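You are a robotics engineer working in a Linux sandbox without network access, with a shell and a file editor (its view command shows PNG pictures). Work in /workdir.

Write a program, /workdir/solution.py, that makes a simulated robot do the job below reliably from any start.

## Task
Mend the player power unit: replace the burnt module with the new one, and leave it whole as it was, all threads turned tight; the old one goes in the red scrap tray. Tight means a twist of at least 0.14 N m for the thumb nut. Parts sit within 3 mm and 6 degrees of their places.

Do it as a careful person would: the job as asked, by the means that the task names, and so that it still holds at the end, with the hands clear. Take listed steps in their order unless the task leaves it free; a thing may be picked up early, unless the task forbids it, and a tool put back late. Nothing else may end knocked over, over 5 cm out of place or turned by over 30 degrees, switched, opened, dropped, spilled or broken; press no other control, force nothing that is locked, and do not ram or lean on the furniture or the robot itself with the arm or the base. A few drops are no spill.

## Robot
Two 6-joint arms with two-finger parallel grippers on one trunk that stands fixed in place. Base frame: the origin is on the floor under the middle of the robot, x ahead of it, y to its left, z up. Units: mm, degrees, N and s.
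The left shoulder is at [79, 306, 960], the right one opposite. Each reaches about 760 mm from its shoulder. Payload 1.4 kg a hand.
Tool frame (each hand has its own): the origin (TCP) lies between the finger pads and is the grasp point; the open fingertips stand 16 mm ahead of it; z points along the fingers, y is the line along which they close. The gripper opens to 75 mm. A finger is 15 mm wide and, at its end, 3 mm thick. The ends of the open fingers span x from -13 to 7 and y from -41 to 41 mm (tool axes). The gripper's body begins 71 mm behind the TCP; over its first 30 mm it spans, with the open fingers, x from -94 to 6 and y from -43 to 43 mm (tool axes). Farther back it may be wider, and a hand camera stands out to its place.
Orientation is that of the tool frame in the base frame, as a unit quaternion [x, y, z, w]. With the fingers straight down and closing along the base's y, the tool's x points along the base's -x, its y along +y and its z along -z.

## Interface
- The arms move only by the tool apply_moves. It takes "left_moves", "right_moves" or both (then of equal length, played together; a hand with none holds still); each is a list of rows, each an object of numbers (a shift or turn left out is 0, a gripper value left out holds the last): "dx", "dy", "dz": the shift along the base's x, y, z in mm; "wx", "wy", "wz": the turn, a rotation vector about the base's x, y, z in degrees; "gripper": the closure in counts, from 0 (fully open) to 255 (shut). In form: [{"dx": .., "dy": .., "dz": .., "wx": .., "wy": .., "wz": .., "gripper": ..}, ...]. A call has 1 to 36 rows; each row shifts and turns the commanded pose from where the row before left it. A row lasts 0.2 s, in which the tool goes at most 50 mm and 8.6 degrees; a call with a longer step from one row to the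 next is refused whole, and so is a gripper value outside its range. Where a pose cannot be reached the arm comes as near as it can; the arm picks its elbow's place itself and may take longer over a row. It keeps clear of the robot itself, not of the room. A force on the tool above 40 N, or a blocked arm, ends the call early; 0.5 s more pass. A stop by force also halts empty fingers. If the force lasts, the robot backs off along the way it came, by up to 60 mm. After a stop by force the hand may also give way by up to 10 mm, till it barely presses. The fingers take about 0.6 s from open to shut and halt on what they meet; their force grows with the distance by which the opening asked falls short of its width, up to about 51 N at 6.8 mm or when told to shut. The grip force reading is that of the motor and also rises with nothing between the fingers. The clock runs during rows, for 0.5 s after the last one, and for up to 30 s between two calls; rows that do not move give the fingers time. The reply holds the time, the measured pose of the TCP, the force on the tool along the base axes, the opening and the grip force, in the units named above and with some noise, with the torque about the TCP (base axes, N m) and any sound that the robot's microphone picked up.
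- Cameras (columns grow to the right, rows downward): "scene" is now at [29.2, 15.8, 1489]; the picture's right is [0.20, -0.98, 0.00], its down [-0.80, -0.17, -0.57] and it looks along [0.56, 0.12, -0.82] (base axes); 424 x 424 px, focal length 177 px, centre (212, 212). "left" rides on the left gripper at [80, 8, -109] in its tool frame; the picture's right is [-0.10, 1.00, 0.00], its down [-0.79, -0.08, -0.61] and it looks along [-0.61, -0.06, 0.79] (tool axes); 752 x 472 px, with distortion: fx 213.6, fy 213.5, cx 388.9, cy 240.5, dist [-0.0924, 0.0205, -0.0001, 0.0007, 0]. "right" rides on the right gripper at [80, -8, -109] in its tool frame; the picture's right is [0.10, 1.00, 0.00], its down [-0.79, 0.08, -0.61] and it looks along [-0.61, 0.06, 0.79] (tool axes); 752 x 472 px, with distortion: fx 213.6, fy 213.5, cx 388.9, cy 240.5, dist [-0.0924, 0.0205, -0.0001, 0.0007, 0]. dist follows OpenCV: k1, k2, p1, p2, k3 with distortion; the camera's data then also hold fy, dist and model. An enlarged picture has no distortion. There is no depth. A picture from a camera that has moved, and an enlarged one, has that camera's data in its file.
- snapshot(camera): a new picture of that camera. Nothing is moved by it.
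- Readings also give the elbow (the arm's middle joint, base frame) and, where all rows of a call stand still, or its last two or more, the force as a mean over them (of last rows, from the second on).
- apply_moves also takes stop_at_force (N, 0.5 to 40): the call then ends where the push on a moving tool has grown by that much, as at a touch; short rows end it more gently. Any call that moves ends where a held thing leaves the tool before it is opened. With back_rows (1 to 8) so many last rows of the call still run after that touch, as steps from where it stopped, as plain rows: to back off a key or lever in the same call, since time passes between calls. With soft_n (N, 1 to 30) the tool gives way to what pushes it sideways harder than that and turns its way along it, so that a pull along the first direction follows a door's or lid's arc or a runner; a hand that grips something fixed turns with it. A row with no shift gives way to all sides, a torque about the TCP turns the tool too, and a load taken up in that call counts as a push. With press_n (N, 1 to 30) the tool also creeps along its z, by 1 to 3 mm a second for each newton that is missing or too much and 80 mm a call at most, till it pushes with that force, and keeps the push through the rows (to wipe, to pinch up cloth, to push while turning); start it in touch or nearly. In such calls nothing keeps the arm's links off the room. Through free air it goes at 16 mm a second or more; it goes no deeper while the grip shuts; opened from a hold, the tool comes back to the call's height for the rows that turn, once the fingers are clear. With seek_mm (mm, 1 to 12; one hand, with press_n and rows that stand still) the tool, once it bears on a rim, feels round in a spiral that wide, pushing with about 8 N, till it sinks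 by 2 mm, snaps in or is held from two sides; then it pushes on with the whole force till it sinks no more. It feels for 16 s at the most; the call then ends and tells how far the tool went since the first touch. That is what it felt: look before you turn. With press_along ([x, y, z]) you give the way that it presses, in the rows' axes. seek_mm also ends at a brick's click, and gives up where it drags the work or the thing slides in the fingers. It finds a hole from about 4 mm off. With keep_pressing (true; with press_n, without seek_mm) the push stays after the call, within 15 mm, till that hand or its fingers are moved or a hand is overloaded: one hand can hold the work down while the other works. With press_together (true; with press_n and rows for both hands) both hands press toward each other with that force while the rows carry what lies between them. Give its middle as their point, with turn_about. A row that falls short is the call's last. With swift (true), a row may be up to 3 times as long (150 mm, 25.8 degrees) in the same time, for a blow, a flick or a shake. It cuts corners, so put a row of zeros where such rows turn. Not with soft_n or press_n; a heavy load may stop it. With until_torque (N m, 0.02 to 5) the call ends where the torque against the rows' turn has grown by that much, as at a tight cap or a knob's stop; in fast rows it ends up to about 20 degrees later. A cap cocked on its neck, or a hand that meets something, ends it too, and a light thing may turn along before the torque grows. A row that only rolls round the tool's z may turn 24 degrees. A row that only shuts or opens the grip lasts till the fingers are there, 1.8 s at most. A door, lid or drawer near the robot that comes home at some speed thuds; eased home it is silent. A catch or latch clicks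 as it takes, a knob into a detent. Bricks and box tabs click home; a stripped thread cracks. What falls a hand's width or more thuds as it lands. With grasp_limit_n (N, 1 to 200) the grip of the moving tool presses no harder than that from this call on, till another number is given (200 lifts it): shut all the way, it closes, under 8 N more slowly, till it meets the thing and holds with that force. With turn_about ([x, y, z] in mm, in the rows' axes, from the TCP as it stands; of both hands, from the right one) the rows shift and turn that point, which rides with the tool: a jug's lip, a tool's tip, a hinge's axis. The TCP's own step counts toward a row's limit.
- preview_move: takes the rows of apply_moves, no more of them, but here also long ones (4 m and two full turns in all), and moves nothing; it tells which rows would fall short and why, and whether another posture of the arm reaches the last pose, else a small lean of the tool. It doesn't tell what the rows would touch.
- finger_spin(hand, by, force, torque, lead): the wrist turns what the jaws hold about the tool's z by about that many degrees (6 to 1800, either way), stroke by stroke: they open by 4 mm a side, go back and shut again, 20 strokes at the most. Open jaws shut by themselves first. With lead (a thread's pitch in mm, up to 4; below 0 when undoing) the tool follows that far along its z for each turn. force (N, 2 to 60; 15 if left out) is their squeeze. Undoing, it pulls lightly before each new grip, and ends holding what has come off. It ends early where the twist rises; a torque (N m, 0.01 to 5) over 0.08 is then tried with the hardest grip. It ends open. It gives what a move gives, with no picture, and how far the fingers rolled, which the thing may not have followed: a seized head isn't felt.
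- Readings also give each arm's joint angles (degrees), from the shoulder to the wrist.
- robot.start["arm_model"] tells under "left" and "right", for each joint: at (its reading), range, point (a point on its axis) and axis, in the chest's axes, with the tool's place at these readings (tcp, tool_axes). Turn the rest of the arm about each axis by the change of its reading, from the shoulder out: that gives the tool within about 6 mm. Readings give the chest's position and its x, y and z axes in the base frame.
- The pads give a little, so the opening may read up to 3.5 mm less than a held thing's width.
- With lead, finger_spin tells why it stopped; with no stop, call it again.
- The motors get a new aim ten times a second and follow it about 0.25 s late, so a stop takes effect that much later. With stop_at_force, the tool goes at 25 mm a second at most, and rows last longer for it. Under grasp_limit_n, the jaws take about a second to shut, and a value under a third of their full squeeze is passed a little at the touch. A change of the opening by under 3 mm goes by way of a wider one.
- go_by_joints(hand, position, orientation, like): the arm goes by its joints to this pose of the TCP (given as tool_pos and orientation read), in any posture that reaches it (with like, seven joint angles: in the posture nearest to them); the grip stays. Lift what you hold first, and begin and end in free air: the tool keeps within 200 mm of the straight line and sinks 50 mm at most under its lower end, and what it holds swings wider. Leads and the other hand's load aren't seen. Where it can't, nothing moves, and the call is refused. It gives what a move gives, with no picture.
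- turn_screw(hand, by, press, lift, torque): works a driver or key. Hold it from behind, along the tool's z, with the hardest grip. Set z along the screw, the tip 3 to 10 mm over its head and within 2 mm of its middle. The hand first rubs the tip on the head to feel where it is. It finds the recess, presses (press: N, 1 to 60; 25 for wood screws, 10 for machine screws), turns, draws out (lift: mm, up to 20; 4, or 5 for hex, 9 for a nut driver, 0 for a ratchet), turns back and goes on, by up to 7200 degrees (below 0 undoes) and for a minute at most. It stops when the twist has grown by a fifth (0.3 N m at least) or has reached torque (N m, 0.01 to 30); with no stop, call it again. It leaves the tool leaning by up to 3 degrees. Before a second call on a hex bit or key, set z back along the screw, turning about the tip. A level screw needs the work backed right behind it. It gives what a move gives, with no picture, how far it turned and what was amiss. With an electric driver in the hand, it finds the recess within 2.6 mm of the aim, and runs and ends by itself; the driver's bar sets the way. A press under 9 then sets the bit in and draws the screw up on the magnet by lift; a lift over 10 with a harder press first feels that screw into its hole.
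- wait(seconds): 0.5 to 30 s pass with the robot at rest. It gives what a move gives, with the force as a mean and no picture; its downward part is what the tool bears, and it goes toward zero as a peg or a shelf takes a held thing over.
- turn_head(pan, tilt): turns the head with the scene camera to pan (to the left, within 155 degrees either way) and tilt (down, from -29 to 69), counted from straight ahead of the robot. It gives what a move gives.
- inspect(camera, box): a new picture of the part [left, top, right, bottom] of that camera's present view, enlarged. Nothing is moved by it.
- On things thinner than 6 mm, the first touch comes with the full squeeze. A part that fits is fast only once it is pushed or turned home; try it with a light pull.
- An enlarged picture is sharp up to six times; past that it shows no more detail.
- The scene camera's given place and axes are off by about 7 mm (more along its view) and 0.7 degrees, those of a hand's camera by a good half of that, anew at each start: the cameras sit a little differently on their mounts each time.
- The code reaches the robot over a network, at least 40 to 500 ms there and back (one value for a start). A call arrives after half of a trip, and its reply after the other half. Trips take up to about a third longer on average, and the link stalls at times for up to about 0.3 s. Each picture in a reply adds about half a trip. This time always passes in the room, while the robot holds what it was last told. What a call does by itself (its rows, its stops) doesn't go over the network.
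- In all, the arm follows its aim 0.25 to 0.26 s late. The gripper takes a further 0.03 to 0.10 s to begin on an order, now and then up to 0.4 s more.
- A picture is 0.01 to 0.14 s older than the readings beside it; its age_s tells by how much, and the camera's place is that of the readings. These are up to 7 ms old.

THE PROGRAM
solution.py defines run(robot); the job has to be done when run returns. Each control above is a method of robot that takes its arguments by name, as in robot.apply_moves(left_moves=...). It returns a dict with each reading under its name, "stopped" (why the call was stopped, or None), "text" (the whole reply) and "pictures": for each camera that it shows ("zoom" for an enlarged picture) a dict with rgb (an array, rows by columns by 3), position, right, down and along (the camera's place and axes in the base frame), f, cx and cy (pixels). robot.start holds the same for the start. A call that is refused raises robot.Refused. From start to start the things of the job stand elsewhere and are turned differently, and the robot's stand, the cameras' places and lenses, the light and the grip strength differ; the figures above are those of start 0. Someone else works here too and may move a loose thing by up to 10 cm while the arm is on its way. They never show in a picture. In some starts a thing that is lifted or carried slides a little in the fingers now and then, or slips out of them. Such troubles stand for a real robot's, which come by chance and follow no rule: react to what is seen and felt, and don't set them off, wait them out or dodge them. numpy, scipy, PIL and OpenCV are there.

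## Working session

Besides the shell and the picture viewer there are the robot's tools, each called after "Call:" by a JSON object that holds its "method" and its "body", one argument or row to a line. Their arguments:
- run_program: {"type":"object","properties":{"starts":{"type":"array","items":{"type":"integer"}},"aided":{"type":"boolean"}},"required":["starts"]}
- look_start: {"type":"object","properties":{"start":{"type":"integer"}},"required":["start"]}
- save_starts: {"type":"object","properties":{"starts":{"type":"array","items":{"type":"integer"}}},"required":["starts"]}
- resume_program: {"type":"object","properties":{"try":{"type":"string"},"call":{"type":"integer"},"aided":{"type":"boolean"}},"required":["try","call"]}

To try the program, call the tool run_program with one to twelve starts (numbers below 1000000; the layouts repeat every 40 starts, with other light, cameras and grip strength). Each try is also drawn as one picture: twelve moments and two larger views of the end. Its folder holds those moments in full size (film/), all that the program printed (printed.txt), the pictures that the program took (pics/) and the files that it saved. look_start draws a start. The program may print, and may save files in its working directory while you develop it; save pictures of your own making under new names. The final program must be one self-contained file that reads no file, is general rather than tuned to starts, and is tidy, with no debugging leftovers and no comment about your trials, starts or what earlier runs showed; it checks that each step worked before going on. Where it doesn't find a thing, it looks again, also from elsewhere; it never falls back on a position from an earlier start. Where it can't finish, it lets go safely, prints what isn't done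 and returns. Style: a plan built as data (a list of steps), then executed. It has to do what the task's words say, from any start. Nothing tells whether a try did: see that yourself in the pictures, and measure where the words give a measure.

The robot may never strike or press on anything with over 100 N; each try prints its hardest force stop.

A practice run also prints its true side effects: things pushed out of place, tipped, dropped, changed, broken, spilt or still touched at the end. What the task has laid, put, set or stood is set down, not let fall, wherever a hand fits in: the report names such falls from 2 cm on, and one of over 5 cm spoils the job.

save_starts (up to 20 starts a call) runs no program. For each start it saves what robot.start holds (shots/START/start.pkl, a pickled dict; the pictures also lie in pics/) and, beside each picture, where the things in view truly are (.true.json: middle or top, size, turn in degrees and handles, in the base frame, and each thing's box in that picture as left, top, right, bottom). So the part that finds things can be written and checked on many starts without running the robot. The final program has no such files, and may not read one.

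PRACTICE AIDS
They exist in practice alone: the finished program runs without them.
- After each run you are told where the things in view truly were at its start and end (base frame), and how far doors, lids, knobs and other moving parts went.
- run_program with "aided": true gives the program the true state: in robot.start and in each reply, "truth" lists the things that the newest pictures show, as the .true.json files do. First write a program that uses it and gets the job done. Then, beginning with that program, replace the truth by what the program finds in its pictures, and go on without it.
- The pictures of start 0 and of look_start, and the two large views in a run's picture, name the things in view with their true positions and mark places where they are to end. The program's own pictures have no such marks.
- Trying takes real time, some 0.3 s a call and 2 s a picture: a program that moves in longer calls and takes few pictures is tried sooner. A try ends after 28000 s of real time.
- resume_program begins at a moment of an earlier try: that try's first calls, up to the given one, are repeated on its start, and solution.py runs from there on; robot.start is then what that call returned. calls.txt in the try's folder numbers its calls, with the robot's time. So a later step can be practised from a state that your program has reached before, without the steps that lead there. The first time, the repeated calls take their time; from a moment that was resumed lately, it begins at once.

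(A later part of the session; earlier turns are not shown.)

```bash
cd /workdir; wc -l src/*; cat build.sh stub.sh; cat src/10_geometry.py
```

```text
   167 src/10_geometry.py
   278 src/20_vision.py
   198 src/30_things.py
   169 src/35_search.py
    89 src/40_world.py
   191 src/50_arm.py
   262 src/60_bench.py
   314 src/70_planner.py
   284 src/80_hands.py
   413 src/85_job.py
    48 src/90_run.py
  2413 total
#!/bin/sh
# final program from the sources
cd /workdir; cat src/[0-9]*.py > solution.py; python3 -c "import ast;ast.parse(open('solution.py').read())" && wc solution.py
#!/bin/sh
# dev stub; $1 = state pkl to resume from
cd /workdir; R=None; [ -n "$1" ] && R="'/workdir/$1'"
cat > solution.py <<F
import sys; sys.path.insert(0,'/workdir/dev')
from harness import *
def run(robot): Dev(robot,$R).go(upto=${2:-99},tries=2)
F
"""Mend the player power unit: the burnt module goes into the scrap tray and the new one into its socket.

The left hand does the work, and the right one holds the open unit down or passes things that lie beyond the left's
reach. Things are found by laying edge models on the pictures; the same fits teach a Kalman filter how far the arms
and cameras are from their readings. PLAN, at the end, lists the steps. Units are mm, degrees and N.
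"""
from collections import deque, namedtuple
from functools import lru_cache
from itertools import chain, cycle, islice, product

import cv2
import numpy as np
from scipy import ndimage
from scipy.spatial import ConvexHull, distance
from scipy.spatial.transform import Rotation


class Setback(Exception):
    """A step did not work; the message says what was seen or felt."""


class NoWay(Setback):
    """An arm has not moved, for want of a clear way."""


# ---------------------------------------------------------------- geometry

def rot(x=0.0, y=0.0, z=0.0):
    """Rotation matrix of a rotation vector in degrees."""
    return cv2.Rodrigues(np.radians([x, y, z]))[0]


def rotvec(R):
    return np.degrees(Rotation.from_matrix(R[:3, :3]).as_rotvec())


def pose(p=(0, 0, 0), R=None):
    T = np.eye(4)
    T[:3, 3] = p
    if R is not None:
        T[:3, :3] = R
    return T


def flat(x, y, z, yaw=0.0):
    return pose((x, y, z), rot(z=yaw))


def inv(T):
    return pose(-T[:3, :3].T @ T[:3, 3], T[:3, :3].T)


def apply(T, points):
    return np.asarray(points, float) @ T[:3, :3].T + T[:3, 3]


def twist(T):
    """Shift and rotation vector of a small motion."""
    return np.r_[T[:3, 3], rotvec(T)]


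def untwist(v):
    return pose(v[:3], rot(*v[3:]))


def shifted(T, dx=0.0, dy=0.0, dz=0.0):
    return pose((dx, dy, dz)) @ T


def turned(T, R, pivot):
    return pose(pivot, R) @ pose(-np.asarray(pivot)) @ T


def apart(A, B):
    """Distance and angle between two poses."""
    return norm(A[:3, 3] - B[:3, 3]), norm(rotvec(inv(A) @ B))


def blend(A, B, share):
    turn = rot(*(share * rotvec(B[:3, :3] @ A[:3, :3].T)))
    return pose(A[:3, 3] + share * (B[:3, 3] - A[:3, 3]), turn @ A[:3, :3])


def yaw_of(T):
    return np.degrees(np.arctan2(T[1, 0], T[0, 0]))


def tilt_of(T):
    return np.degrees(np.arccos(np.clip(T[2, 2], -1, 1)))


def wrap(angle):
    return (angle + 180) % 360 - 180


def norm(v):
    return float(np.linalg.norm(v))


def downward(x, y, z, yaw=0.0, lean=0.0):
    """Tool pose with the fingers down, the camera behind and the tips leaning ahead by lean."""
    return pose((x, y, z), rot(z=yaw) @ rot(y=180 - lean))


JOINT_STIFFNESS = np.array([80.0, 80.0, 80.0, 10.0, 10.0, 10.0])       # N m per radian


class Linkage:
    """Closed-form kinematics of one arm.

    Joints: heading, shoulder, elbow, wrist pitch, wrist yaw, roll.
    """

    def __init__(self, model, chest):
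        points = np.array(model["point"]) + chest
        at, limits = np.array(model["at"]), np.array(model["range"])
        used = [0, 1, 3, 4, 5, 6]
        side = np.sign(model["axis"][0][2])
        sign, zero = np.array([side, 1, 1, 1, side, side]), np.array([0, 0, 0, 0, 90, 0])
        self.low, self.high = np.sort((limits[used].T - zero) * sign, axis=0)
        q = (at[used] - zero) * sign
        self.base = np.r_[points[0, :2], points[1, 2]]
        shoulder, elbow, wrist, knuckle = (points[[1, 3, 4, 5]] - self.base) @ rot(z=q[0])
        self.offset = shoulder[0]
        self.upper, self.fore = norm(elbow - shoulder), norm(wrist - elbow)
        self.bend = np.degrees(np.arctan2(*(wrist - elbow)[::2])) - q[1] - q[2]
        self.wrist = (knuckle - wrist) @ rot(y=q[1:4].sum())[:, 2]
        self.hand = np.zeros(3)
        self.hand = apply(inv(self.forward(q)), np.array(model["tcp"]) + chest)

    def joints_at(self, q):
        """Places of the elbow, the wrist and the knuckle (the wrist's yaw joint)."""
        a = np.radians([q[1], q[1] + q[2] + self.bend, q[1] + q[2] + q[3]])
        lengths = np.array([self.upper, self.fore, self.wrist])
        r, z = self.offset + np.cumsum(lengths * np.sin(a)), np.cumsum(lengths * np.cos(a))
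        heading = np.radians(q[0])
        return self.base + np.c_[r * np.cos(heading), r * np.sin(heading), z]

    def forward(self, q):
        R = rot(z=q[0]) @ rot(y=q[1] + q[2] + q[3]) @ rot(x=q[4]) @ rot(z=q[5])
        return pose(self.joints_at(q)[2] + R @ self.hand, R)

    def inverse(self, T):
        """Joints for a tool pose; beyond reach the elbow comes out below its limit."""
        knuckle = T[:3, 3] - T[:3, :3] @ self.hand - self.base
        heading = np.degrees(np.arctan2(knuckle[1], knuckle[0]))
        M = rot(z=-heading) @ T[:3, :3]
        pitch = np.arctan2(M[0, 2], M[2, 2]) % (2 * np.pi)
        yaw, roll = np.degrees([-np.arcsin(np.clip(M[1, 2], -1, 1)), np.arctan2(M[1, 0], M[1, 1])])
        r = np.hypot(*knuckle[:2]) - self.offset - self.wrist * np.sin(pitch)
        z = knuckle[2] - self.wrist * np.cos(pitch)
        cosine = (r * r + z * z - self.upper ** 2 - self.fore ** 2) / (2 * self.upper * self.fore)
        fold = np.arccos(np.clip(cosine, -1, 1)) - max(cosine - 1, 0) * 3
        shoulder = np.degrees(np.arctan2(r, z) - np.arctan2(self.fore * np.sin(fold),
                                                             self.upper + self.fore * np.cos(fold)))
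        elbow = np.degrees(fold) - self.bend
        return np.array([heading, shoulder, elbow, np.degrees(pitch) - shoulder - elbow, yaw, roll])

    def give(self, q, force):
        """Degrees by which the soft joints must be aimed ahead for the tool to push with this force."""
        place = self.forward(q)[:3, 3]
        levers = np.array([self.forward(q + 0.01 * e)[:3, 3] - place for e in np.eye(6)]) / np.radians(10)
        return np.degrees(levers @ force / JOINT_STIFFNESS)

    def margin(self, q):
        """Degrees that are left to the nearest joint limit or to the stretched elbow."""
        return min((q - self.low).min(), (self.high - q).min(), (q[2] + self.bend - 22) / 2)
```

```bash
cd /workdir; cat src/50_arm.py
```

```text
# ---------------------------------------------------------------- one arm

def counts(opening):
    return int(np.clip(round(255 * (1 - opening / 75)), 0, 255))


def row_between(A, B):
    values = np.r_[B[:3, 3] - A[:3, 3], rotvec(B[:3, :3] @ A[:3, :3].T)]
    return dict(zip(("dx", "dy", "dz", "wx", "wy", "wz"), map(float, values)))


WHITES = {"scene": (0, 0, -0.03), "left": (-0.01, 0, -0.06), "right": (0, 0, -0.075)}   # as the paints take them


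class Link:
    """The calls to the robot, with its latest readings and what it has heard."""

    def __init__(self, robot):
        self.robot, self.readings, self.heard = robot, robot.start, ""
        self.gains = {camera: white_balance(robot.start["pictures"][camera]["rgb"], white)
                      for camera, white in WHITES.items()}

    def call(self, name, **arguments):
        try:
            reply = getattr(self.robot, name)(**arguments)
        except self.robot.Refused as refusal:
            raise Setback(f"{name} was refused: {refusal}") from refusal
        if "left_tool_pos" in reply:
            self.readings = reply
        self.heard += "".join(line for line in reply["text"].splitlines() if line.startswith("heard"))
        return reply

    def zoom(self, camera, pixels):
        """An enlarged picture that takes in these pixels of the camera's plain view."""
        size = np.array(self.robot.start["pictures"][camera]["rgb"].shape[1::-1])
        low, high = np.clip(pixels.min(0), 0, size), np.clip(pixels.max(0), 0, size)
        extent = size * np.clip(((high - low) / size).max(), 1 / 6, 1)
        corner = np.clip((low + high - extent) / 2, 0, size - extent)
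        reply = self.call("inspect", camera=camera, box=[int(round(v)) for v in (*corner, *(corner + extent))])
        return View(reply["pictures"]["zoom"], camera, self.gains[camera])


JOINT_SLACK = np.array([0.12, 0.28, 0.24, 0.22, 0.16, 0.15])    # degrees by which friction holds a joint back
SLACK_RATE = np.array([2, 6, 2, 2, 2, 3])                       # how fast that is taken up as the joint turns


class Arm:
    """Moves are given as true poses; the filter turns them into poses as the motors read them."""

    def __init__(self, link, world, name):
        self.link, self.world, self.name, self.linkage = link, world, name, world.links[name]
        self.slack, self.lead = np.zeros((2, 6))        # how far the aim is ahead: for friction, and to push

    def reading(self, key):
        return np.array(self.link.readings[f"{self.name}_{key}"], float)

    def joints(self):
        return self.linkage.inverse(read_pose(self.link.readings, self.name))

    def tool(self):
        return self.world.tool(self.name, self.joints())

    def eye(self):
        return (self.tool() @ self.world.mounts[self.name])[:3, 3]

    def opening(self):
        return float(self.reading("opening"))

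    def joints_for(self, T):
        return self.linkage.inverse(T) - self.world.state[World.JOINTS[self.name]]

    def margin(self, T):
        return self.linkage.margin(self.joints_for(T))

    def heading(self, point):
        """The direction in which the arm points to reach this point."""
        x, y = np.asarray(point)[:2] - self.linkage.base[:2]
        return np.degrees(np.arctan2(y, x))

    def body(self, T, opening):
        """Balls (x, y, z, radius) that stand for the hand and the forearm at a tool pose."""
        hand = hand_points(round(opening))
        elbow, wrist, knuckle = self.linkage.joints_at(self.linkage.inverse(T))
        links = np.r_[np.linspace(elbow, wrist, 8), [knuckle]]
        return np.r_[np.c_[apply(T, hand[:, :3]), hand[:, 3]], np.c_[links, np.full(len(links), 38)]]

    def follow(self, path, down=None, opening=None, **options):
        """A row for each item of the path: a pose to pass, or an opening that the fingers go to.

        With down the tool is in touch, and the aim ends so far ahead that it pushes down with that force.
        """
        q = self.joints()
        aim, rows, lead = self.linkage.forward(q + self.slack + self.lead), [], self.lead
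        start, slack = q, self.slack / 2
        for count, item in enumerate(path, 1):
            if np.isscalar(item):
                rows.append({"gripper": counts(item)})
                continue
            before, q = q, self.joints_for(item)
            self.slack = slack = np.clip(slack + SLACK_RATE * (q - before), -JOINT_SLACK, JOINT_SLACK)
            self.lead = lead + (self.linkage.give(q, -UP * (down or 0)) - lead) * count / len(path)
            last, aim = aim, self.linkage.forward(q + self.slack + self.lead)
            rows.append(row_between(last, aim))
        if opening is not None:
            rows[0]["gripper"] = counts(opening)
        for first in range(0, len(rows), 36):
            self.call("apply_moves", **{self.name + "_moves": rows[first:first + 36]}, **options)
        if down is not None:
            self.lead = self.lead + q - self.joints()
        elif np.abs(q - start).max() < 3:
            self.slack = np.clip(self.slack + 0.7 * (q - self.joints()), -1.3 * JOINT_SLACK, 1.3 * JOINT_SLACK)

    def call(self, name, **arguments):
        """A call that moves this arm; an early stop is a setback."""
        reply = self.link.call(name, **arguments)
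        if reply["stopped"]:
            self.slack, self.lead = np.zeros((2, 6))
            raise Setback(f"the {self.name} arm {reply['stopped']}")
        return reply

    def grip(self, opening):
        self.follow([opening])
        return self.opening()

    def line(self, T, step=12.0, rows=1, **options):
        start = self.tool()
        length, angle = apart(start, T)
        count = max(rows, int(length / step) + 1, int(angle / 5) + 1)
        self.follow([blend(start, T, (i + 1) / count) for i in range(count)], **options)

    def shift(self, dx=0.0, dy=0.0, dz=0.0, **options):
        self.line(shifted(self.tool(), dx, dy, dz), **options)

    def push(self, down, **options):
        """Push straight down with this force; below zero, pull up."""
        self.line(self.tool(), rows=3, down=down, **options)

    def settle(self, T, tolerance=1.2):
        """Go there, with small moves after it till the readings agree or something bears the hand."""
        self.line(T, rows=2)
        for _ in range(3 if tolerance > 1 else 6):
            miss, force = T[:3, 3] - self.tool()[:3, 3], self.reading("contact_force")[2]
            if miss[2] < -2 and force > 6:
                self.lead = self.linkage.give(self.joints(), -UP * force)
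                self.push(0)
                break
            if norm(miss[:2]) < tolerance and abs(miss[2]) < 1.5 * tolerance:
                break
            self.line(blend(self.tool(), T, 0.85))

    def sink(self, depth):
        """Aim lower by depth; gives how far the tool is then kept above its aim."""
        goal = shifted(self.world.tool(self.name, self.joints() + self.lead), dz=-depth)
        self.line(goal, step=4, down=0)
        return self.tool()[2, 3] - goal[2, 3]

    def sweep(self, A, B, step=50.0, turn=18.0):
        """Poses on a way that keeps within reach: the knuckle goes round the base, the wrist by its joints."""
        ends = []
        for T in (A, B):
            q = self.linkage.inverse(T)
            knuckle = self.linkage.joints_at(q)[2] - self.linkage.base
            ends.append(np.r_[q[0], np.hypot(*knuckle[:2]), knuckle[2], q[1:4].sum(), q[4:]])
        change = np.abs(ends[1] - ends[0])
        length = norm([np.radians(change[0]) * max(ends[0][1], ends[1][1]), change[1], change[2]])
        count = int(np.ceil(max(length / step, (change[0] + change[3:].sum()) / turn, 1)))
        poses = []
        for share in np.r_[(np.arange(count) + 0.5) / count, 1]:
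            heading, radius, z, pitch, yaw, roll = ends[0] + share * (ends[1] - ends[0])
            R = rot(z=heading) @ rot(y=pitch) @ rot(x=yaw) @ rot(z=roll)
            poses.append(pose(self.linkage.base + rot(z=heading) @ (radius, 0, z) + R @ self.linkage.hand, R))
        return poses

    def raised(self, T, level, inward=0.0):
        """The pose at another height, drawn toward the base by inward and as much more as the reach needs."""
        outward = rot(z=self.heading(T[:3, 3]))[:, 0]
        poses = [shifted(T, *(-outward[:2] * back), level - T[2, 3]) for back in np.arange(inward, inward + 200, 8)]
        return next((P for P in poses if self.margin(P) > 1.5), poses[0])

    def look(self, points):
        """An enlarged picture that takes in these points of the room."""
        lens = self.link.robot.start["pictures"][self.name]
        seen = apply(inv(self.tool() @ self.world.mounts[self.name]), points)
        rays = seen[:, :2] / np.maximum(seen[:, 2:], 20)
        square = np.minimum((rays ** 2).sum(1, keepdims=True), 4)
        rays *= 1 + lens["dist"][0] * square + lens["dist"][1] * square ** 2
        view = self.link.zoom(self.name, rays * lens["f"] + (lens["cx"], lens["cy"]))
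        self.world.note_posture(view)
        return view
```

```bash
cd /workdir; cat src/70_planner.py
```

```text
# ---------------------------------------------------------------- choosing ways, grips and places

class Obstacles:
    """Convex solids with their poses, and balls (x, y, z, radius)."""

    def __init__(self, solids, balls=((0, 0, -1e3, 0),)):
        most = max(len(solid.planes) for solid, _ in solids)
        self.planes = np.stack([np.resize(solid.planes @ inv(T), (most, 4)) for solid, T in solids])
        self.balls = np.array(balls, float)

    def clearance(self, body):
        to_solids = (self.planes[..., :3] @ body[:, :3].T + self.planes[..., 3:]).max(1).min(0)
        to_balls = (distance.cdist(self.balls[:, :3], body[:, :3]) - self.balls[:, 3:]).min(0)
        return (np.minimum(to_solids, to_balls) - body[:, 3]).min()


def outline_at(thing, T):
    return np.c_[apply(T, thing.outline), np.zeros(len(thing.outline))]


def lean_of(T):
    """How far the fingers lean ahead, about the line along which they close."""
    return np.degrees(np.arctan2(-T[2, 0], -T[2, 2]))


def hand_yaw(T):
    return np.degrees(np.arctan2(-T[0, 1], T[1, 1]))


def holding_pose(arm, unit):
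    """Closed fingertips on the transformer, the hand low and on its side, out of the other's way."""
    point = apply(unit, TRANSFORMER)
    return downward(*point, arm.heading(point), 62) @ flat(0, 0, -16, -90)


def stances(thing, T):
    """The poses that are the same as T to a round thing and have its x axis level."""
    if not thing.round:
        return [T]
    turns = range(0, 180, 30) if abs(T[2, 2]) > 0.95 else [np.degrees(np.arctan2(-T[2, 0], T[2, 1]))]
    return [T @ flat(0, 0, 0, turn) for turn in turns]


def pinch_point(thing, T):
    """Where to take a thing that lies in any way: near the top of its middle part, but a nut by its widest."""
    if not thing.tumbles:
        return (T @ thing.grip_pose() @ inv(PINCH))[:3, 3]
    if thing.round:
        point = apply(T, NUT_DISC)
        return point + UP * max(0, NUT_DISC[2] + lowest(thing, T) - point[2])
    core = 1.3 * thing.middle
    above = apply(T, core) + 100 * UP
    share = min(solid.crossing(apply(inv(T), above), core[None], 0)[0] for solid in thing.shape.solids)
    return above - UP * (100 * share + thing.grip.depth)


def setting_cost(thing, grip):
    """How awkward it is to set a thing down from this grip, and how far from upright it then lies."""
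    costs = [np.inf]
    for face in thing.faces:
        tool = pose(R=face) @ grip
        strain = max(lean_of(tool) - 40, -25 - lean_of(tool), 0)
        if strain <= 25 and abs(tool[2, 1]) < 0.5:
            costs.append(3 * strain + 1.45 * tilt_of(face))
    return min(costs)


def square_grips(thing, T):
    """Grips square to the thing's sides: their cost, its stance, the tool's pose and the axis that they span."""
    point = pinch_point(thing, T)
    for stance, axis, side in product(stances(thing, T), (1, 0), (1, -1)):
        across = side * stance[:3, axis]
        if abs(across[2]) < 0.6 and thing.spans[axis] < 66:
            back = np.cross(UP, across) / norm(np.cross(UP, across))
            for lean in range(-30, 46, 5):
                tool = pose(point, np.c_[back, across, np.cross(back, across)] @ rot(y=-lean)) @ PINCH
                unusual = abs(thing.spans[axis] - thing.grip.width) > 1
                cost = abs(lean - 12) + 4 * unusual + setting_cost(thing, inv(stance) @ tool)
                if cost < np.inf:
                    yield cost, stance, tool, axis


def both_ways(*values):
    return [0] + [value * side for value in values for side in (1, -1)]


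DETOURS = ((0, 0), (50, 0), (0, 60), (50, 60), (0, 120), (100, 120))    # toward the base, and to the left
Grasp = namedtuple("Grasp", "arm grip width held")      # grip: tool in the thing's frame; held: thing in the tool's


class Planner:
    ROOM = 22.0                         # kept round the hand on its way
    SPARE = 14.0                        # by which the fingers open wider than a thing
    HOVER = 32.0

    def __init__(self, bench):
        self.bench, self.world = bench, bench.world

    def obstacles(self, arm, *without):
        other = next(other for other in self.bench.arms.values() if other is not arm)
        solids = self.bench.solids(self.bench.held_by(arm), *without) + [(self.bench.top, self.world.bench())]
        return Obstacles(solids + self.bench.clutter(), other.body(other.tool(), other.opening()))

    def route(self, arm, goal, opening):
        """Poses on the lowest way to the goal that leaves room, or else on the one that leaves most."""
        start, held, obstacles = arm.tool(), self.bench.held_by(arm), self.obstacles(arm)

        def room(T):
            body = arm.body(T, opening)
            return obstacles.clearance(np.r_[body, outline_at(held, T @ held.place)] if held else body)
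        ends = [(T[:3, 3], room(T)) for T in (start, goal)]

        def lack(A, B):
            """By how much the room on a leg falls short; near the ends less is asked."""
            poses = arm.sweep(A, B, step=14, turn=9)
            if min(map(arm.margin, poses)) < min(0, arm.margin(start)) - 2:
                return np.inf
            rooms = np.array([room(T) for T in poses])
            wanted = [min(self.ROOM, *(gap + 0.2 * norm(T[:3, 3] - at) - 3 for at, gap in ends)) for T in poses]
            return max(0, max(wanted - rooms)) if rooms.min() > min(0, ends[0][1], ends[1][1]) - 3 else np.inf

        def gates(T, rise):
            level = min(max(start[2, 3], goal[2, 3]), T[2, 3] + 100) + rise
            poses = [arm.raised(shifted(T, dy=aside), level, inward) for inward, aside in DETOURS]
            return sorted(((lack(T, gate), gate) for gate in poses), key=lambda option: option[0])[:4]

        def ways():
            for rise in (0, 20, 45, 80, 130):
                for (first, A), (last, B) in product(gates(start, rise), gates(goal, rise)):
                    if max(first, last) < best[0]:
                        yield max(first, lack(A, B), last), [start, A, B, goal]
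        best = np.inf, None
        for way in ways():
            best = min(best, way, key=lambda option: option[0])
            if best[0] < 1:
                break
        if best[1] is None:
            raise NoWay(f"there is no clear way for the {arm.name} arm")
        legs = [(A, B) for A, B in zip(best[1], best[1][1:]) if max(apart(A, B)) > 0.5]
        return [T for A, B in legs for T in arm.sweep(A, B) + [B]][:-1] or [goal]

    def fits(self, arm, T, opening, obstacles, room=1.5):
        """Whether the hand can stand at this pose and come to it from above; with room to spare, it sees its tips."""
        sight = np.linspace(self.world.mounts[arm.name][:3, 3], inv(PINCH)[:3, 3], 10)[:-1 if room > 0 else 1]
        sight = np.c_[apply(T, sight), np.zeros(len(sight))]
        return arm.margin(T) > 3 and all(obstacles.clearance(np.r_[arm.body(shifted(T, dz=dz), opening), sight]) > room
                                         for dz in (0, 12, self.HOVER))

    def viewpoint(self, arm, point, radius, side=0):
        """A pose from which the hand's camera, turned about by side, sees most of the disc round a point, or None."""
        obstacles, heading, held = self.obstacles(arm), arm.heading(point), self.bench.held_by(arm)
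        disc = point + np.r_[np.c_[circle(0, 0, radius, 10), np.zeros(10)], [(0, 0, 0)] * 3]
        standing = [(solid, inv(T)) for solid, T in self.bench.solids(held)]
        riding = [(solid, np.eye(4)) for solid in finger_solids(round(arm.opening()) if held else 50)]
        riding += [(solid, held.place) for solid in held.solids] if held else []

        def hidden(T):
            camera = T @ self.world.mounts[arm.name]
            seen = apply(inv(camera), disc)
            shown = (np.abs(seen[:, :2]) < seen[:, 2:] * (1.3, 0.9)).all(1)
            for solid, back in standing + [(solid, inv(T @ place)) for solid, place in riding]:
                shown &= solid.crossing(apply(back, camera[:3, 3]), apply(back, disc), 0) > 1
            return 1 - shown.mean()
        options = [(back + 2 * lean + abs(turn - side) + height, back, lean, turn, height) for back, lean, turn, height
                   in product(range(0, 200, 25), range(0, 41, 10), both_ways(30, 60), (90, 130, 180))]
        best = 620, None
        for cost, back, lean, turn, height in sorted(options):
            T = downward(*(point + rot(z=heading) @ (-back, 0, height)), heading + turn, lean)
            if cost < best[0] and self.fits(arm, T, 50, obstacles, 1.5 * self.ROOM):
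                best = min(best, (cost + 600 * hidden(T), T), key=lambda option: option[0])
        return best[1]

    def usual_grasp(self, arm, thing, T, obstacles, room=1.5):
        """The grip with which the thing is fitted, if the hand can take it so at this pose."""
        if tilt_of(T) > (10 if thing.tumbles else 30):
            return None
        as_before, *others = (thing.grip_pose(turn) for turn in thing.turns)
        others.sort(key=lambda grip: abs(wrap(hand_yaw(T @ grip) - arm.heading(T[:3, 3]))))
        for grip in (as_before, *others):
            if self.fits(arm, T @ grip, thing.grip.width + self.SPARE, obstacles, room):
                return Grasp(arm, grip, thing.grip.width, inv(grip))
        return None

    def grasps(self, thing):
        """Grips from which the thing can be set down upright, or else nearer to that, the plainest first."""
        T, options = self.bench.pose(thing), []
        point = pinch_point(thing, T)
        for plain, stance, true, axis in square_grips(thing, T):
            ahead = np.cross(true[:3, 1], UP)
            for skew, tilt, lift in product(both_ways(10, 20, 28), both_ways(6, 12), (0, 2, 4)):
                width = thing.spans[axis]
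                aside, up = width / 2 * np.abs(np.sin(np.radians([skew, tilt])))
                if aside < 6 and up + lift < 5.5:
                    cost = plain + (1.2 * abs(skew) + 1.6 * abs(tilt)) * (width / thing.spans[1]) ** 2 + 6 * lift
                    options.append((cost, stance, true, rot(z=skew) @ rot(*(tilt * ahead)), lift, width))
        obstacles = {arm: self.obstacles(arm, thing) for arm in self.bench.arms.values()}
        options.sort(key=lambda option: option[0])
        for room, (_, stance, true, R, lift, width) in product((1.5, -1), options):
            tool = shifted(turned(true, R, point), dz=lift)
            for arm in obstacles:
                if self.fits(arm, tool, min(width + self.SPARE, 75), obstacles[arm], room):
                    yield Grasp(arm, inv(T) @ tool, width, inv(shifted(true, dz=lift)) @ stance)

    def free_cells(self, near):
        """Points of the strip along the bench's edge, the nearest first."""
        right = -150 if self.bench.leaflet is None else self.bench.leaflet[1, 3] + 60
        cells = np.mgrid[self.bench.edge + 30:self.bench.edge + FREE_DEPTH:18, right:640:18].reshape(2, -1).T
        return cells[np.argsort(np.linalg.norm(cells - near, axis=1))]

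    def spots(self, arm, thing, rest, cells, room, most_turn=100, tray=None):
        """Ways to set the held thing down, as its pose at rest and the tool's; from a small slant it rights itself."""
        held, width = thing.place, thing.width
        obstacles, others = self.obstacles(arm, thing), Obstacles(self.bench.solids(thing))
        z, edge = (self.world.bench() if tray is None else tray @ flat(0, 0, TRAY_FLOOR))[2, 3], self.bench.edge
        plain = pose(R=rest) @ inv(held)
        tips = [tip for tip in both_ways(10, 20) if -33 < lean_of(plain) + tip < 50 and abs(plain[2, 1]) < 0.35]
        cells = [(x, y) for x, y in cells if others.clearance(np.array([(x, y, z + 8, 0)])) > 6]
        for tip, (x, y) in product(tips, cells):
            for turn in both_ways(*range(20, most_turn + 1, 20)):
                R = rot(z=arm.heading((x, y)) + turn - hand_yaw(plain))
                tool = lying_at(thing, x, y, z, R @ rot(*(-tip * plain[:3, 1])) @ rest) @ inv(held)
                if arm.margin(tool) < 4:
                    continue
                T = lying_at(thing, x, y, z, R @ rest)
                outline = outline_at(thing, shifted(T, dz=0 if tray is None else room + 3))
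                on_strip = edge + 18 < outline[:, 0].min() and outline[:, 0].max() < edge + FREE_DEPTH + 10
                if ((on_strip or tray is not None) and others.clearance(outline) >= room
                        and self.fits(arm, tool, width + self.SPARE, obstacles)):
                    yield T, tool

    def parking(self, arm, thing, taker, near):
        """The tool's pose that stands the thing where the taker's usual grip can get it, or None."""
        obstacles = Obstacles(self.bench.solids(thing) + [(self.bench.top, self.world.bench())])
        cells = [cell for cell in self.free_cells(near) if norm(cell - taker.linkage.base[:2]) < 540]
        return next((tool for room in (24, 12) for T, tool in self.spots(arm, thing, np.eye(3), cells, room)
                     if all(self.usual_grasp(taker, thing, T @ flat(dx, 0, 0, yaw), obstacles, 2.5)
                            for dx, yaw in ((0, 0), (5, 8), (-5, -8)))), None)

    def halfway(self, arm, thing, taker):
        """The tool's pose that lays the thing near the taker: upright, or else so that the next grip can right it."""
        cells = self.free_cells(taker.linkage.base[:2] + (380, 0))
        obstacles = Obstacles(self.bench.solids(thing) + self.bench.clutter() + [(self.bench.top, self.world.bench())])

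        def can_be_righted(T):
            grips = [(tool, min(thing.spans[axis] + self.SPARE, 75)) for cost, _, tool, axis in square_grips(thing, T)
                     if cost < 1.45 * tilt_of(T)]
            return any(one.margin(tool) > 8 and self.fits(one, shifted(tool, dz=2), opening, obstacles)
                       for tool, opening in grips for one in self.bench.arms.values())
        demands = (55, 0), (55, 100), (35, 100), (16, 100)
        for choosy, rest, (room, turn) in product((True, False), thing.faces, demands):
            for T, tool in islice(self.spots(arm, thing, rest, cells, room, turn), 150):
                if tilt_of(T) < 10 or not choosy or can_be_righted(T):
                    return tool
        return None

    def tray_spot(self, arm, thing):
        """The tool's pose that lays the held thing on the tray's floor, or None."""
        tray = self.bench.pose(self.bench.things["tray"])
        cells = apply(tray, sorted(product(both_ways(8, 16), both_ways(8, 16), [0]), key=norm))[:, :2]
        return next((tool for rest in FACES for _, tool in self.spots(arm, thing, rest, cells, 6, tray=tray)), None)

    def slide(self, goal):
        """Poses through which the closed unit can be slid to the goal without touching anything, or None."""
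        start, cover, arm = self.world.unit(), self.bench.things["cover"], self.bench.arms["left"]
        parts = self.bench.unit_parts()
        others, obstacles = Obstacles(self.bench.solids(*parts)), self.obstacles(arm, *parts)

        def room(T):
            return others.clearance(outline_at(cover, T))
        wanted = min(14, room(start) - 2, max(room(goal) - 2, 0))
        for via in (blend(start, goal, 0.5), pose(goal[:3, 3], start[:3, :3]), pose(start[:3, 3], goal[:3, :3]),
                    shifted(start, dy=50), shifted(goal, dy=50), shifted(blend(start, goal, 0.5), dy=90)):
            way = [blend(A, B, share) for A, B in ((start, via), (via, goal)) for share in np.linspace(0, 1, 9)]
            if all(room(T) > wanted and apply(T, cover.corners)[:, 0].min() > self.bench.edge - 25
                   and self.fits(arm, T @ cover.seat.place @ self.knob_grip(start, goal), 44, obstacles) for T in way):
                return [via, goal]
        return None

    def way_home(self, home):
        """A way for the unit to where it stood, or as near to it as there is room."""
        offsets = sorted(product(both_ways(12, 24), repeat=2), key=norm)
        way = next(filter(None, (self.slide(shifted(home, *offset)) for offset in offsets)), None)
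        if way is None:
            raise Setback("there is no clear way back for the power unit")
        return way

    def knob_grip(self, *units):
        """The grip on the cover's knob with the least lean that reaches the unit at all these poses."""
        cover, arm = self.bench.things["cover"], self.bench.arms["left"]
        grips = [cover.grip_pose(lean=lean) for lean in (15, 20, 25, 30, 35)]
        reaching = (grip for grip in grips if all(arm.margin(T @ cover.seat.place @ grip) > 6 for T in units))
        return next(reaching, grips[-1])

    def working_place(self):
        """A way for the unit to a place where the left hand stands upright over both nuts and the right can hold it."""
        unit, (left, right), things = self.world.unit(), self.bench.arms.values(), self.bench.things
        others = Obstacles(self.bench.solids(*self.bench.unit_parts()))
        x = np.clip(min(unit[0, 3], 440), self.bench.edge + 65, None)
        options = sorted(product(both_ways(15, 30), both_ways(15, 30, 45, 60, 80, 100), both_ways(10, 20)),
                         key=lambda change: norm(change * np.array([1.5, 1, 2])))
        for room, (dx, dy, turn) in product((30, 14, 4), options):
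            T = flat(x + dx, 225 + dy, unit[2, 3], turn - 95)
            nuts = [apply(T, (stud, 0, 70)) for stud in STUDS]
            upright = (downward(*nut, left.heading(nut) + yaw) for nut in nuts for yaw in (-100, 0, 100))
            if (self.bench.edge + 55 < T[0, 3] < self.bench.edge + FREE_DEPTH - 50
                    and min(map(left.margin, upright)) > 3 and right.margin(holding_pose(right, T)) > 3
                    and others.clearance(outline_at(things["cover"], T)) > room
                    and others.clearance(right.body(holding_pose(right, T), 0)) > 6):
                way = self.slide(T)
                if way:
                    return way
        raise Setback("there is no room to work on the power unit")
```

```bash
cd /workdir; cat src/80_hands.py
```

```text
# ---------------------------------------------------------------- handling things

REST = {"left": downward(240, 430, 985, 35, 10), "right": downward(200, -350, 985, -12, 10)}
SQUEEZE = 7.0                           # the fingers are told to shut this much tighter than a thing is wide
GIVE = 4.5                              # on a thing, they do not read more than this under its width
ASIDE = {"cover": (20, 330), "clamp": (90, 160), "heat sink": (90, 210)}    # where parts wait, from the unit


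class Hands:
    """Looking for things, taking them and setting them down."""

    def __init__(self, robot):
        self.link = Link(robot)
        self.bench = Workbench(self.link)
        self.planner, self.world, self.things = Planner(self.bench), self.bench.world, self.bench.things
        self.left, self.right = self.bench.arms.values()
        self.holding = False            # the right hand holds the unit down
        self.firmness = cycle((5, 4, 3))    # N with which it does so, from one time to the next
        self.misses = []                # the tool's poses in grips that failed

    def travel(self, arm, goal, opening=None):
        if arm is self.right and self.holding:
            self.holding = False
            arm.push(0)
            arm.shift(dz=50)
        way = self.planner.route(arm, goal, arm.opening() if opening is None else opening)
        arm.follow(way, opening=opening, swift=True)

    def stand_back(self, arm):
        if apart(arm.tool(), REST[arm.name])[0] > 30:
            self.travel(arm, REST[arm.name])

    def overview(self):
        """The head camera's pictures, with both arms out of its way."""
        for arm in (self.right, self.left):
            self.stand_back(arm)
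        return self.bench.scene_views()

    def other(self, arm):
        return self.right if arm is self.left else self.left

    def go_over(self, point, radius, arm=None, side=0):
        """Bring this hand's camera, or else the nearer one that can see it, over a point; gives that arm or None."""
        arms = sorted(self.bench.arms.values(), key=lambda one: (one is not arm, norm(point - one.linkage.base)))
        for viewer in arms:
            self.stand_back(self.other(viewer))
            goal = self.planner.viewpoint(viewer, point, radius, side)
            if goal is None:
                continue
            if np.greater(apart(viewer.tool(), goal), (45, 20)).any():
                try:
                    self.travel(viewer, goal, None if self.bench.held_by(viewer) else 50)
                except NoWay:
                    continue
                self.bench.take_bearings(viewer)
            return viewer
        return None

    def scan(self, thing, arm):
        """Pictures that may show the thing: where it last was, all of the bench, then the bench bit by bit."""
        def from_above(x, y, radius):
            point = apply(self.world.bench(), (x, y, 20))
            viewer = self.go_over(point, radius, arm, thing.sides[0])
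            return [viewer.look(apply(pose(point), np.c_[circle(0, 0, 150), np.zeros(20)]))] if viewer else []
        last = self.world.unit()[:3, 3] if thing.last_known is None else thing.last_known
        if thing.last_known is not None:
            yield from from_above(*last[:2], 50)
        yield from self.overview()[:2]
        arm = None
        for x, y in sorted(product(self.bench.edge + np.array([90, 210]), range(-200, 700, 150)),
                           key=lambda cell: norm(cell - last[:2])):
            yield from from_above(x, y, 70)

    def confirm(self, thing, hint, arm):
        """Whether a close look bears a sighting out; the thing is then taken to lie there."""
        bench, top = self.bench, np.r_[hint.middle[:2], apply(hint.pose, thing.corners)[:, 2].max()]
        viewer = self.go_over(top, thing.size.max() / 2, arm, thing.sides[0])
        if viewer is None:
            return False
        for sighting in bench.pick_out(viewer.look(around(hint.pose, thing.corners, 30)), thing, hints=[hint.pose]):
            if sighting.worth > SURE:
                bench.believe(thing, sighting)
                if bench.see(viewer, thing):
                    return True
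                thing.on = None
        return False

    def search(self, thing, arm=None):
        """Find a loose thing from close by. Faint sightings are followed up last."""
        bench, hints = self.bench, []
        bench.forget(thing)

        def follow_up(least, most):
            for _ in range(most):
                best = max(hints, key=lambda hint: bench.promise(thing, hint), default=None)
                if best is None or bench.promise(thing, best) < least:
                    break
                if self.confirm(thing, best, arm):
                    return True
                hints[:] = [hint for hint in hints if norm(hint.middle - best.middle) > 25]
            return False

        def found_in(view):
            hints.extend(bench.pick_out(view, thing))
            return follow_up(LIKELY, 2)
        if not (any(map(found_in, self.scan(thing, arm))) or follow_up(0, 5)):
            self.lose(thing, "is not to be found")
        if thing.seat and bench.on_seat(thing, thing.seat.entry):
            bench.put(thing, "unit")
            raise Setback(f"the {thing.name} lies on its seat")

    def lose(self, thing, why):
        """A setback after which the thing is looked for anew, from another side."""
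        self.bench.forget(thing)
        thing.sides.rotate()
        raise Setback(f"the {thing.name} {why}")

    def close_in(self, arm, thing, grip, width):
        """Bring the open fingers round a thing, looking on the way down."""
        bench = self.bench

        def aim(height):
            return shifted(bench.pose(thing) @ grip, dz=height)
        planned = aim(0)
        self.travel(arm, aim(Planner.HOVER), min(width + Planner.SPARE, 75))
        for height in (12, 0):
            if thing.on == "unit":
                bench.see_unit(arm)
                if height > 10 and thing.name in INNER_PARTS and not bench.see(arm, thing, least=0.4):
                    self.lose(thing, "does not show on its seat")
            elif not bench.see(arm, thing) and height > 10:
                self.lose(thing, "does not show where it lay")
            if np.greater(apart(planned, aim(0)), (18, 14)).any():
                raise Setback(f"the {thing.name} is not where it was taken to be")
            arm.settle(aim(height), 2 if height > 10 else 1.2)
            if (arm.tool() - aim(height))[2, 3] > 4.5:
                raise Setback(f"the fingers do not get down to the {thing.name}")

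    def shut_on(self, arm, thing, width):
        if not width - GIVE < arm.grip(width - SQUEEZE) < width + 2.5:
            raise Setback(f"the fingers closed to {arm.opening():.1f} mm on the {thing.name}, not to {width:.0f}")

    def in_hand(self, arm, thing):
        """Whether the thing shows in the fingers; a setback if they have closed on nothing."""
        if arm.opening() < thing.width - GIVE:
            self.lose(thing, "has slipped out of the fingers")
        return self.bench.see(arm, thing) or self.bench.see(arm, thing, np.multiply(HELD, 3))

    def well_held(self, arm, thing):
        """Whether the thing shows in the fingers, in about the usual grip."""
        return self.in_hand(arm, thing) and any(
            np.less(apart(thing.grip_pose(turn) @ thing.place, np.eye(4)), (7, 17)).all() for turn in thing.turns)

    def pick(self, thing, grasp):
        arm, grip, width, held = grasp
        self.close_in(arm, thing, grip, width)
        self.shut_on(arm, thing, width)
        start = arm.tool()
        held = pose((inv(start) @ self.bench.pose(thing) @ grip)[:3, 3] * (1, 0, 1)) @ held
        for _ in range(2):              # the soft arm may spend the first lift on easing off
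            arm.shift(dz=16 + 3 * thing.weight)
            if arm.tool()[2, 3] > start[2, 3] + 4:
                break
        else:
            arm.shift(dz=-22)
            self.lose(thing, "does not come up")
        thing.on, thing.place, thing.width = arm.name, held, width
        self.in_hand(arm, thing)

    def set_down(self, arm, thing, tool):
        """Lower the held thing till it is borne, if a spot was found for it, and let go."""
        if tool is None:
            raise Setback(f"there is no free spot for the {thing.name}")
        self.travel(arm, shifted(tool, dz=18))
        before = thing.place
        if self.in_hand(arm, thing):
            if thing.flip is not None and apart(before, thing.place)[1] > 120:
                before = before @ thing.flip
            if np.greater(apart(before, thing.place), (6, 10)).any():
                raise Setback(f"the {thing.name} has moved in the fingers")
            arm.line(shifted(tool @ before @ inv(thing.place), dz=5))
        if not any(arm.sink(7) > 3 for _ in range(6)):
            raise Setback(f"nothing bears the {thing.name}")
        arm.push(0.5)
        self.let_go(arm, thing, "bench")
        self.bench.put(thing, "bench", self.bench.rested(arm.eye(), thing, self.bench.pose(thing), 28))

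    def let_go(self, arm, thing, on):
        self.bench.put(thing, on)
        arm.grip(min(thing.width + Planner.SPARE, 75))
        arm.shift(dz=Planner.HOVER + 4)

    def lay_down(self, arm, thing, tool):
        """Set the held thing down and look how it lies."""
        self.set_down(arm, thing, tool)
        if not self.bench.see(arm, thing):
            self.search(thing, arm)

    def hand_over(self, arm, thing, taker):
        """Lay the held thing where the taker gets a better grip on it."""
        offset = ASIDE.get(thing.name, (25, 150)) if arm is taker is self.left else (0, -170)
        tool = self.planner.parking(arm, thing, taker, self.world.unit()[:2, 3] + offset)
        self.lay_down(arm, thing, self.planner.halfway(arm, thing, taker) if tool is None else tool)

    def pick_up(self, thing, taker):
        """Take a thing from the bench: by the taker's usual grip, or else by any that brings it nearer to that."""
        if thing.on is None or thing.seen_by not in self.bench.arms:
            self.search(thing)
        T = self.bench.pose(thing)

        def makeshifts():
            self.stand_back(taker)
            yield from self.planner.grasps(thing)

        def promising(grasp):
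            return grasp and sum(np.less(apart(T @ grasp.grip, miss), (15, 20)).all() for miss in self.misses) < 2
        self.stand_back(self.other(taker))
        usual = self.planner.usual_grasp(taker, thing, T, self.planner.obstacles(taker, thing))
        grasp = next(filter(promising, chain([usual], makeshifts())), None)
        if grasp is None:
            self.misses.clear()
            self.lose(thing, "lies where neither hand can get at it")
        try:
            self.pick(thing, grasp)
        except Setback:
            self.misses.append(T @ grasp.grip)
            if thing.on == "bench":
                self.bench.forget(thing)
            raise

    def fetch(self, thing, taker):
        """Get a thing into the taker's usual grip, by way of the bench as often as it takes."""
        for _ in range(8):
            arm = self.bench.arms.get(thing.on)
            if arm is None:
                self.pick_up(thing, taker)
            elif arm is taker and self.well_held(arm, thing):
                return
            else:
                self.hand_over(arm, thing, taker)
        raise Setback(f"the {thing.name} does not come into a good grip")

    def hold_unit(self):
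        """The right hand's closed fingertips hold the open unit down by its transformer."""
        arm = self.right
        if self.holding:
            return

        def aim(height):
            return shifted(holding_pose(arm, self.world.unit()), dz=height)
        self.travel(arm, arm.raised(aim(0), aim(95)[2, 3], 40), 40)
        self.bench.see_fingers(arm)
        self.bench.see_unit(arm)
        self.travel(arm, aim(40), 1)
        self.bench.see_unit(arm)
        arm.settle(aim(8), 2)
        self.holding = True
        arm.sink(14)
        for force in np.linspace(2, next(self.firmness), 3):
            arm.push(force)
            if np.greater(np.abs((inv(self.world.unit()) @ (arm.tool() - aim(2.5)))[:3, 3]), (10, 13, 4)).any():
                raise Setback("the right hand does not bear on the transformer")

    def withdraw(self, arm):
        """Ease off, let go of all that is not carried, and come up into free air."""
        thing = self.bench.held_by(arm)
        if thing and arm.opening() < thing.width - GIVE:
            self.bench.forget(thing)
        if arm.lead.any():
            arm.push(0)
        if arm is self.right:
            self.holding = False
        if arm.reading("gripper_force") > 5 and arm.opening() > 3 and not self.bench.held_by(arm):
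            arm.grip(min(arm.opening() + Planner.SPARE, 75))
        T = arm.tool()
        if T[2, 3] < self.world.bench()[2, 3] + 100:
            self.link.heard = ""
            arm.line(arm.raised(T, T[2, 3] + 35))
            if "snap" in self.link.heard and self.bench.held_by(arm):
                arm.line(T, step=6)
                self.let_go(arm, thing, "unit")
                raise Setback(f"the {thing.name} has caught in the unit")
```

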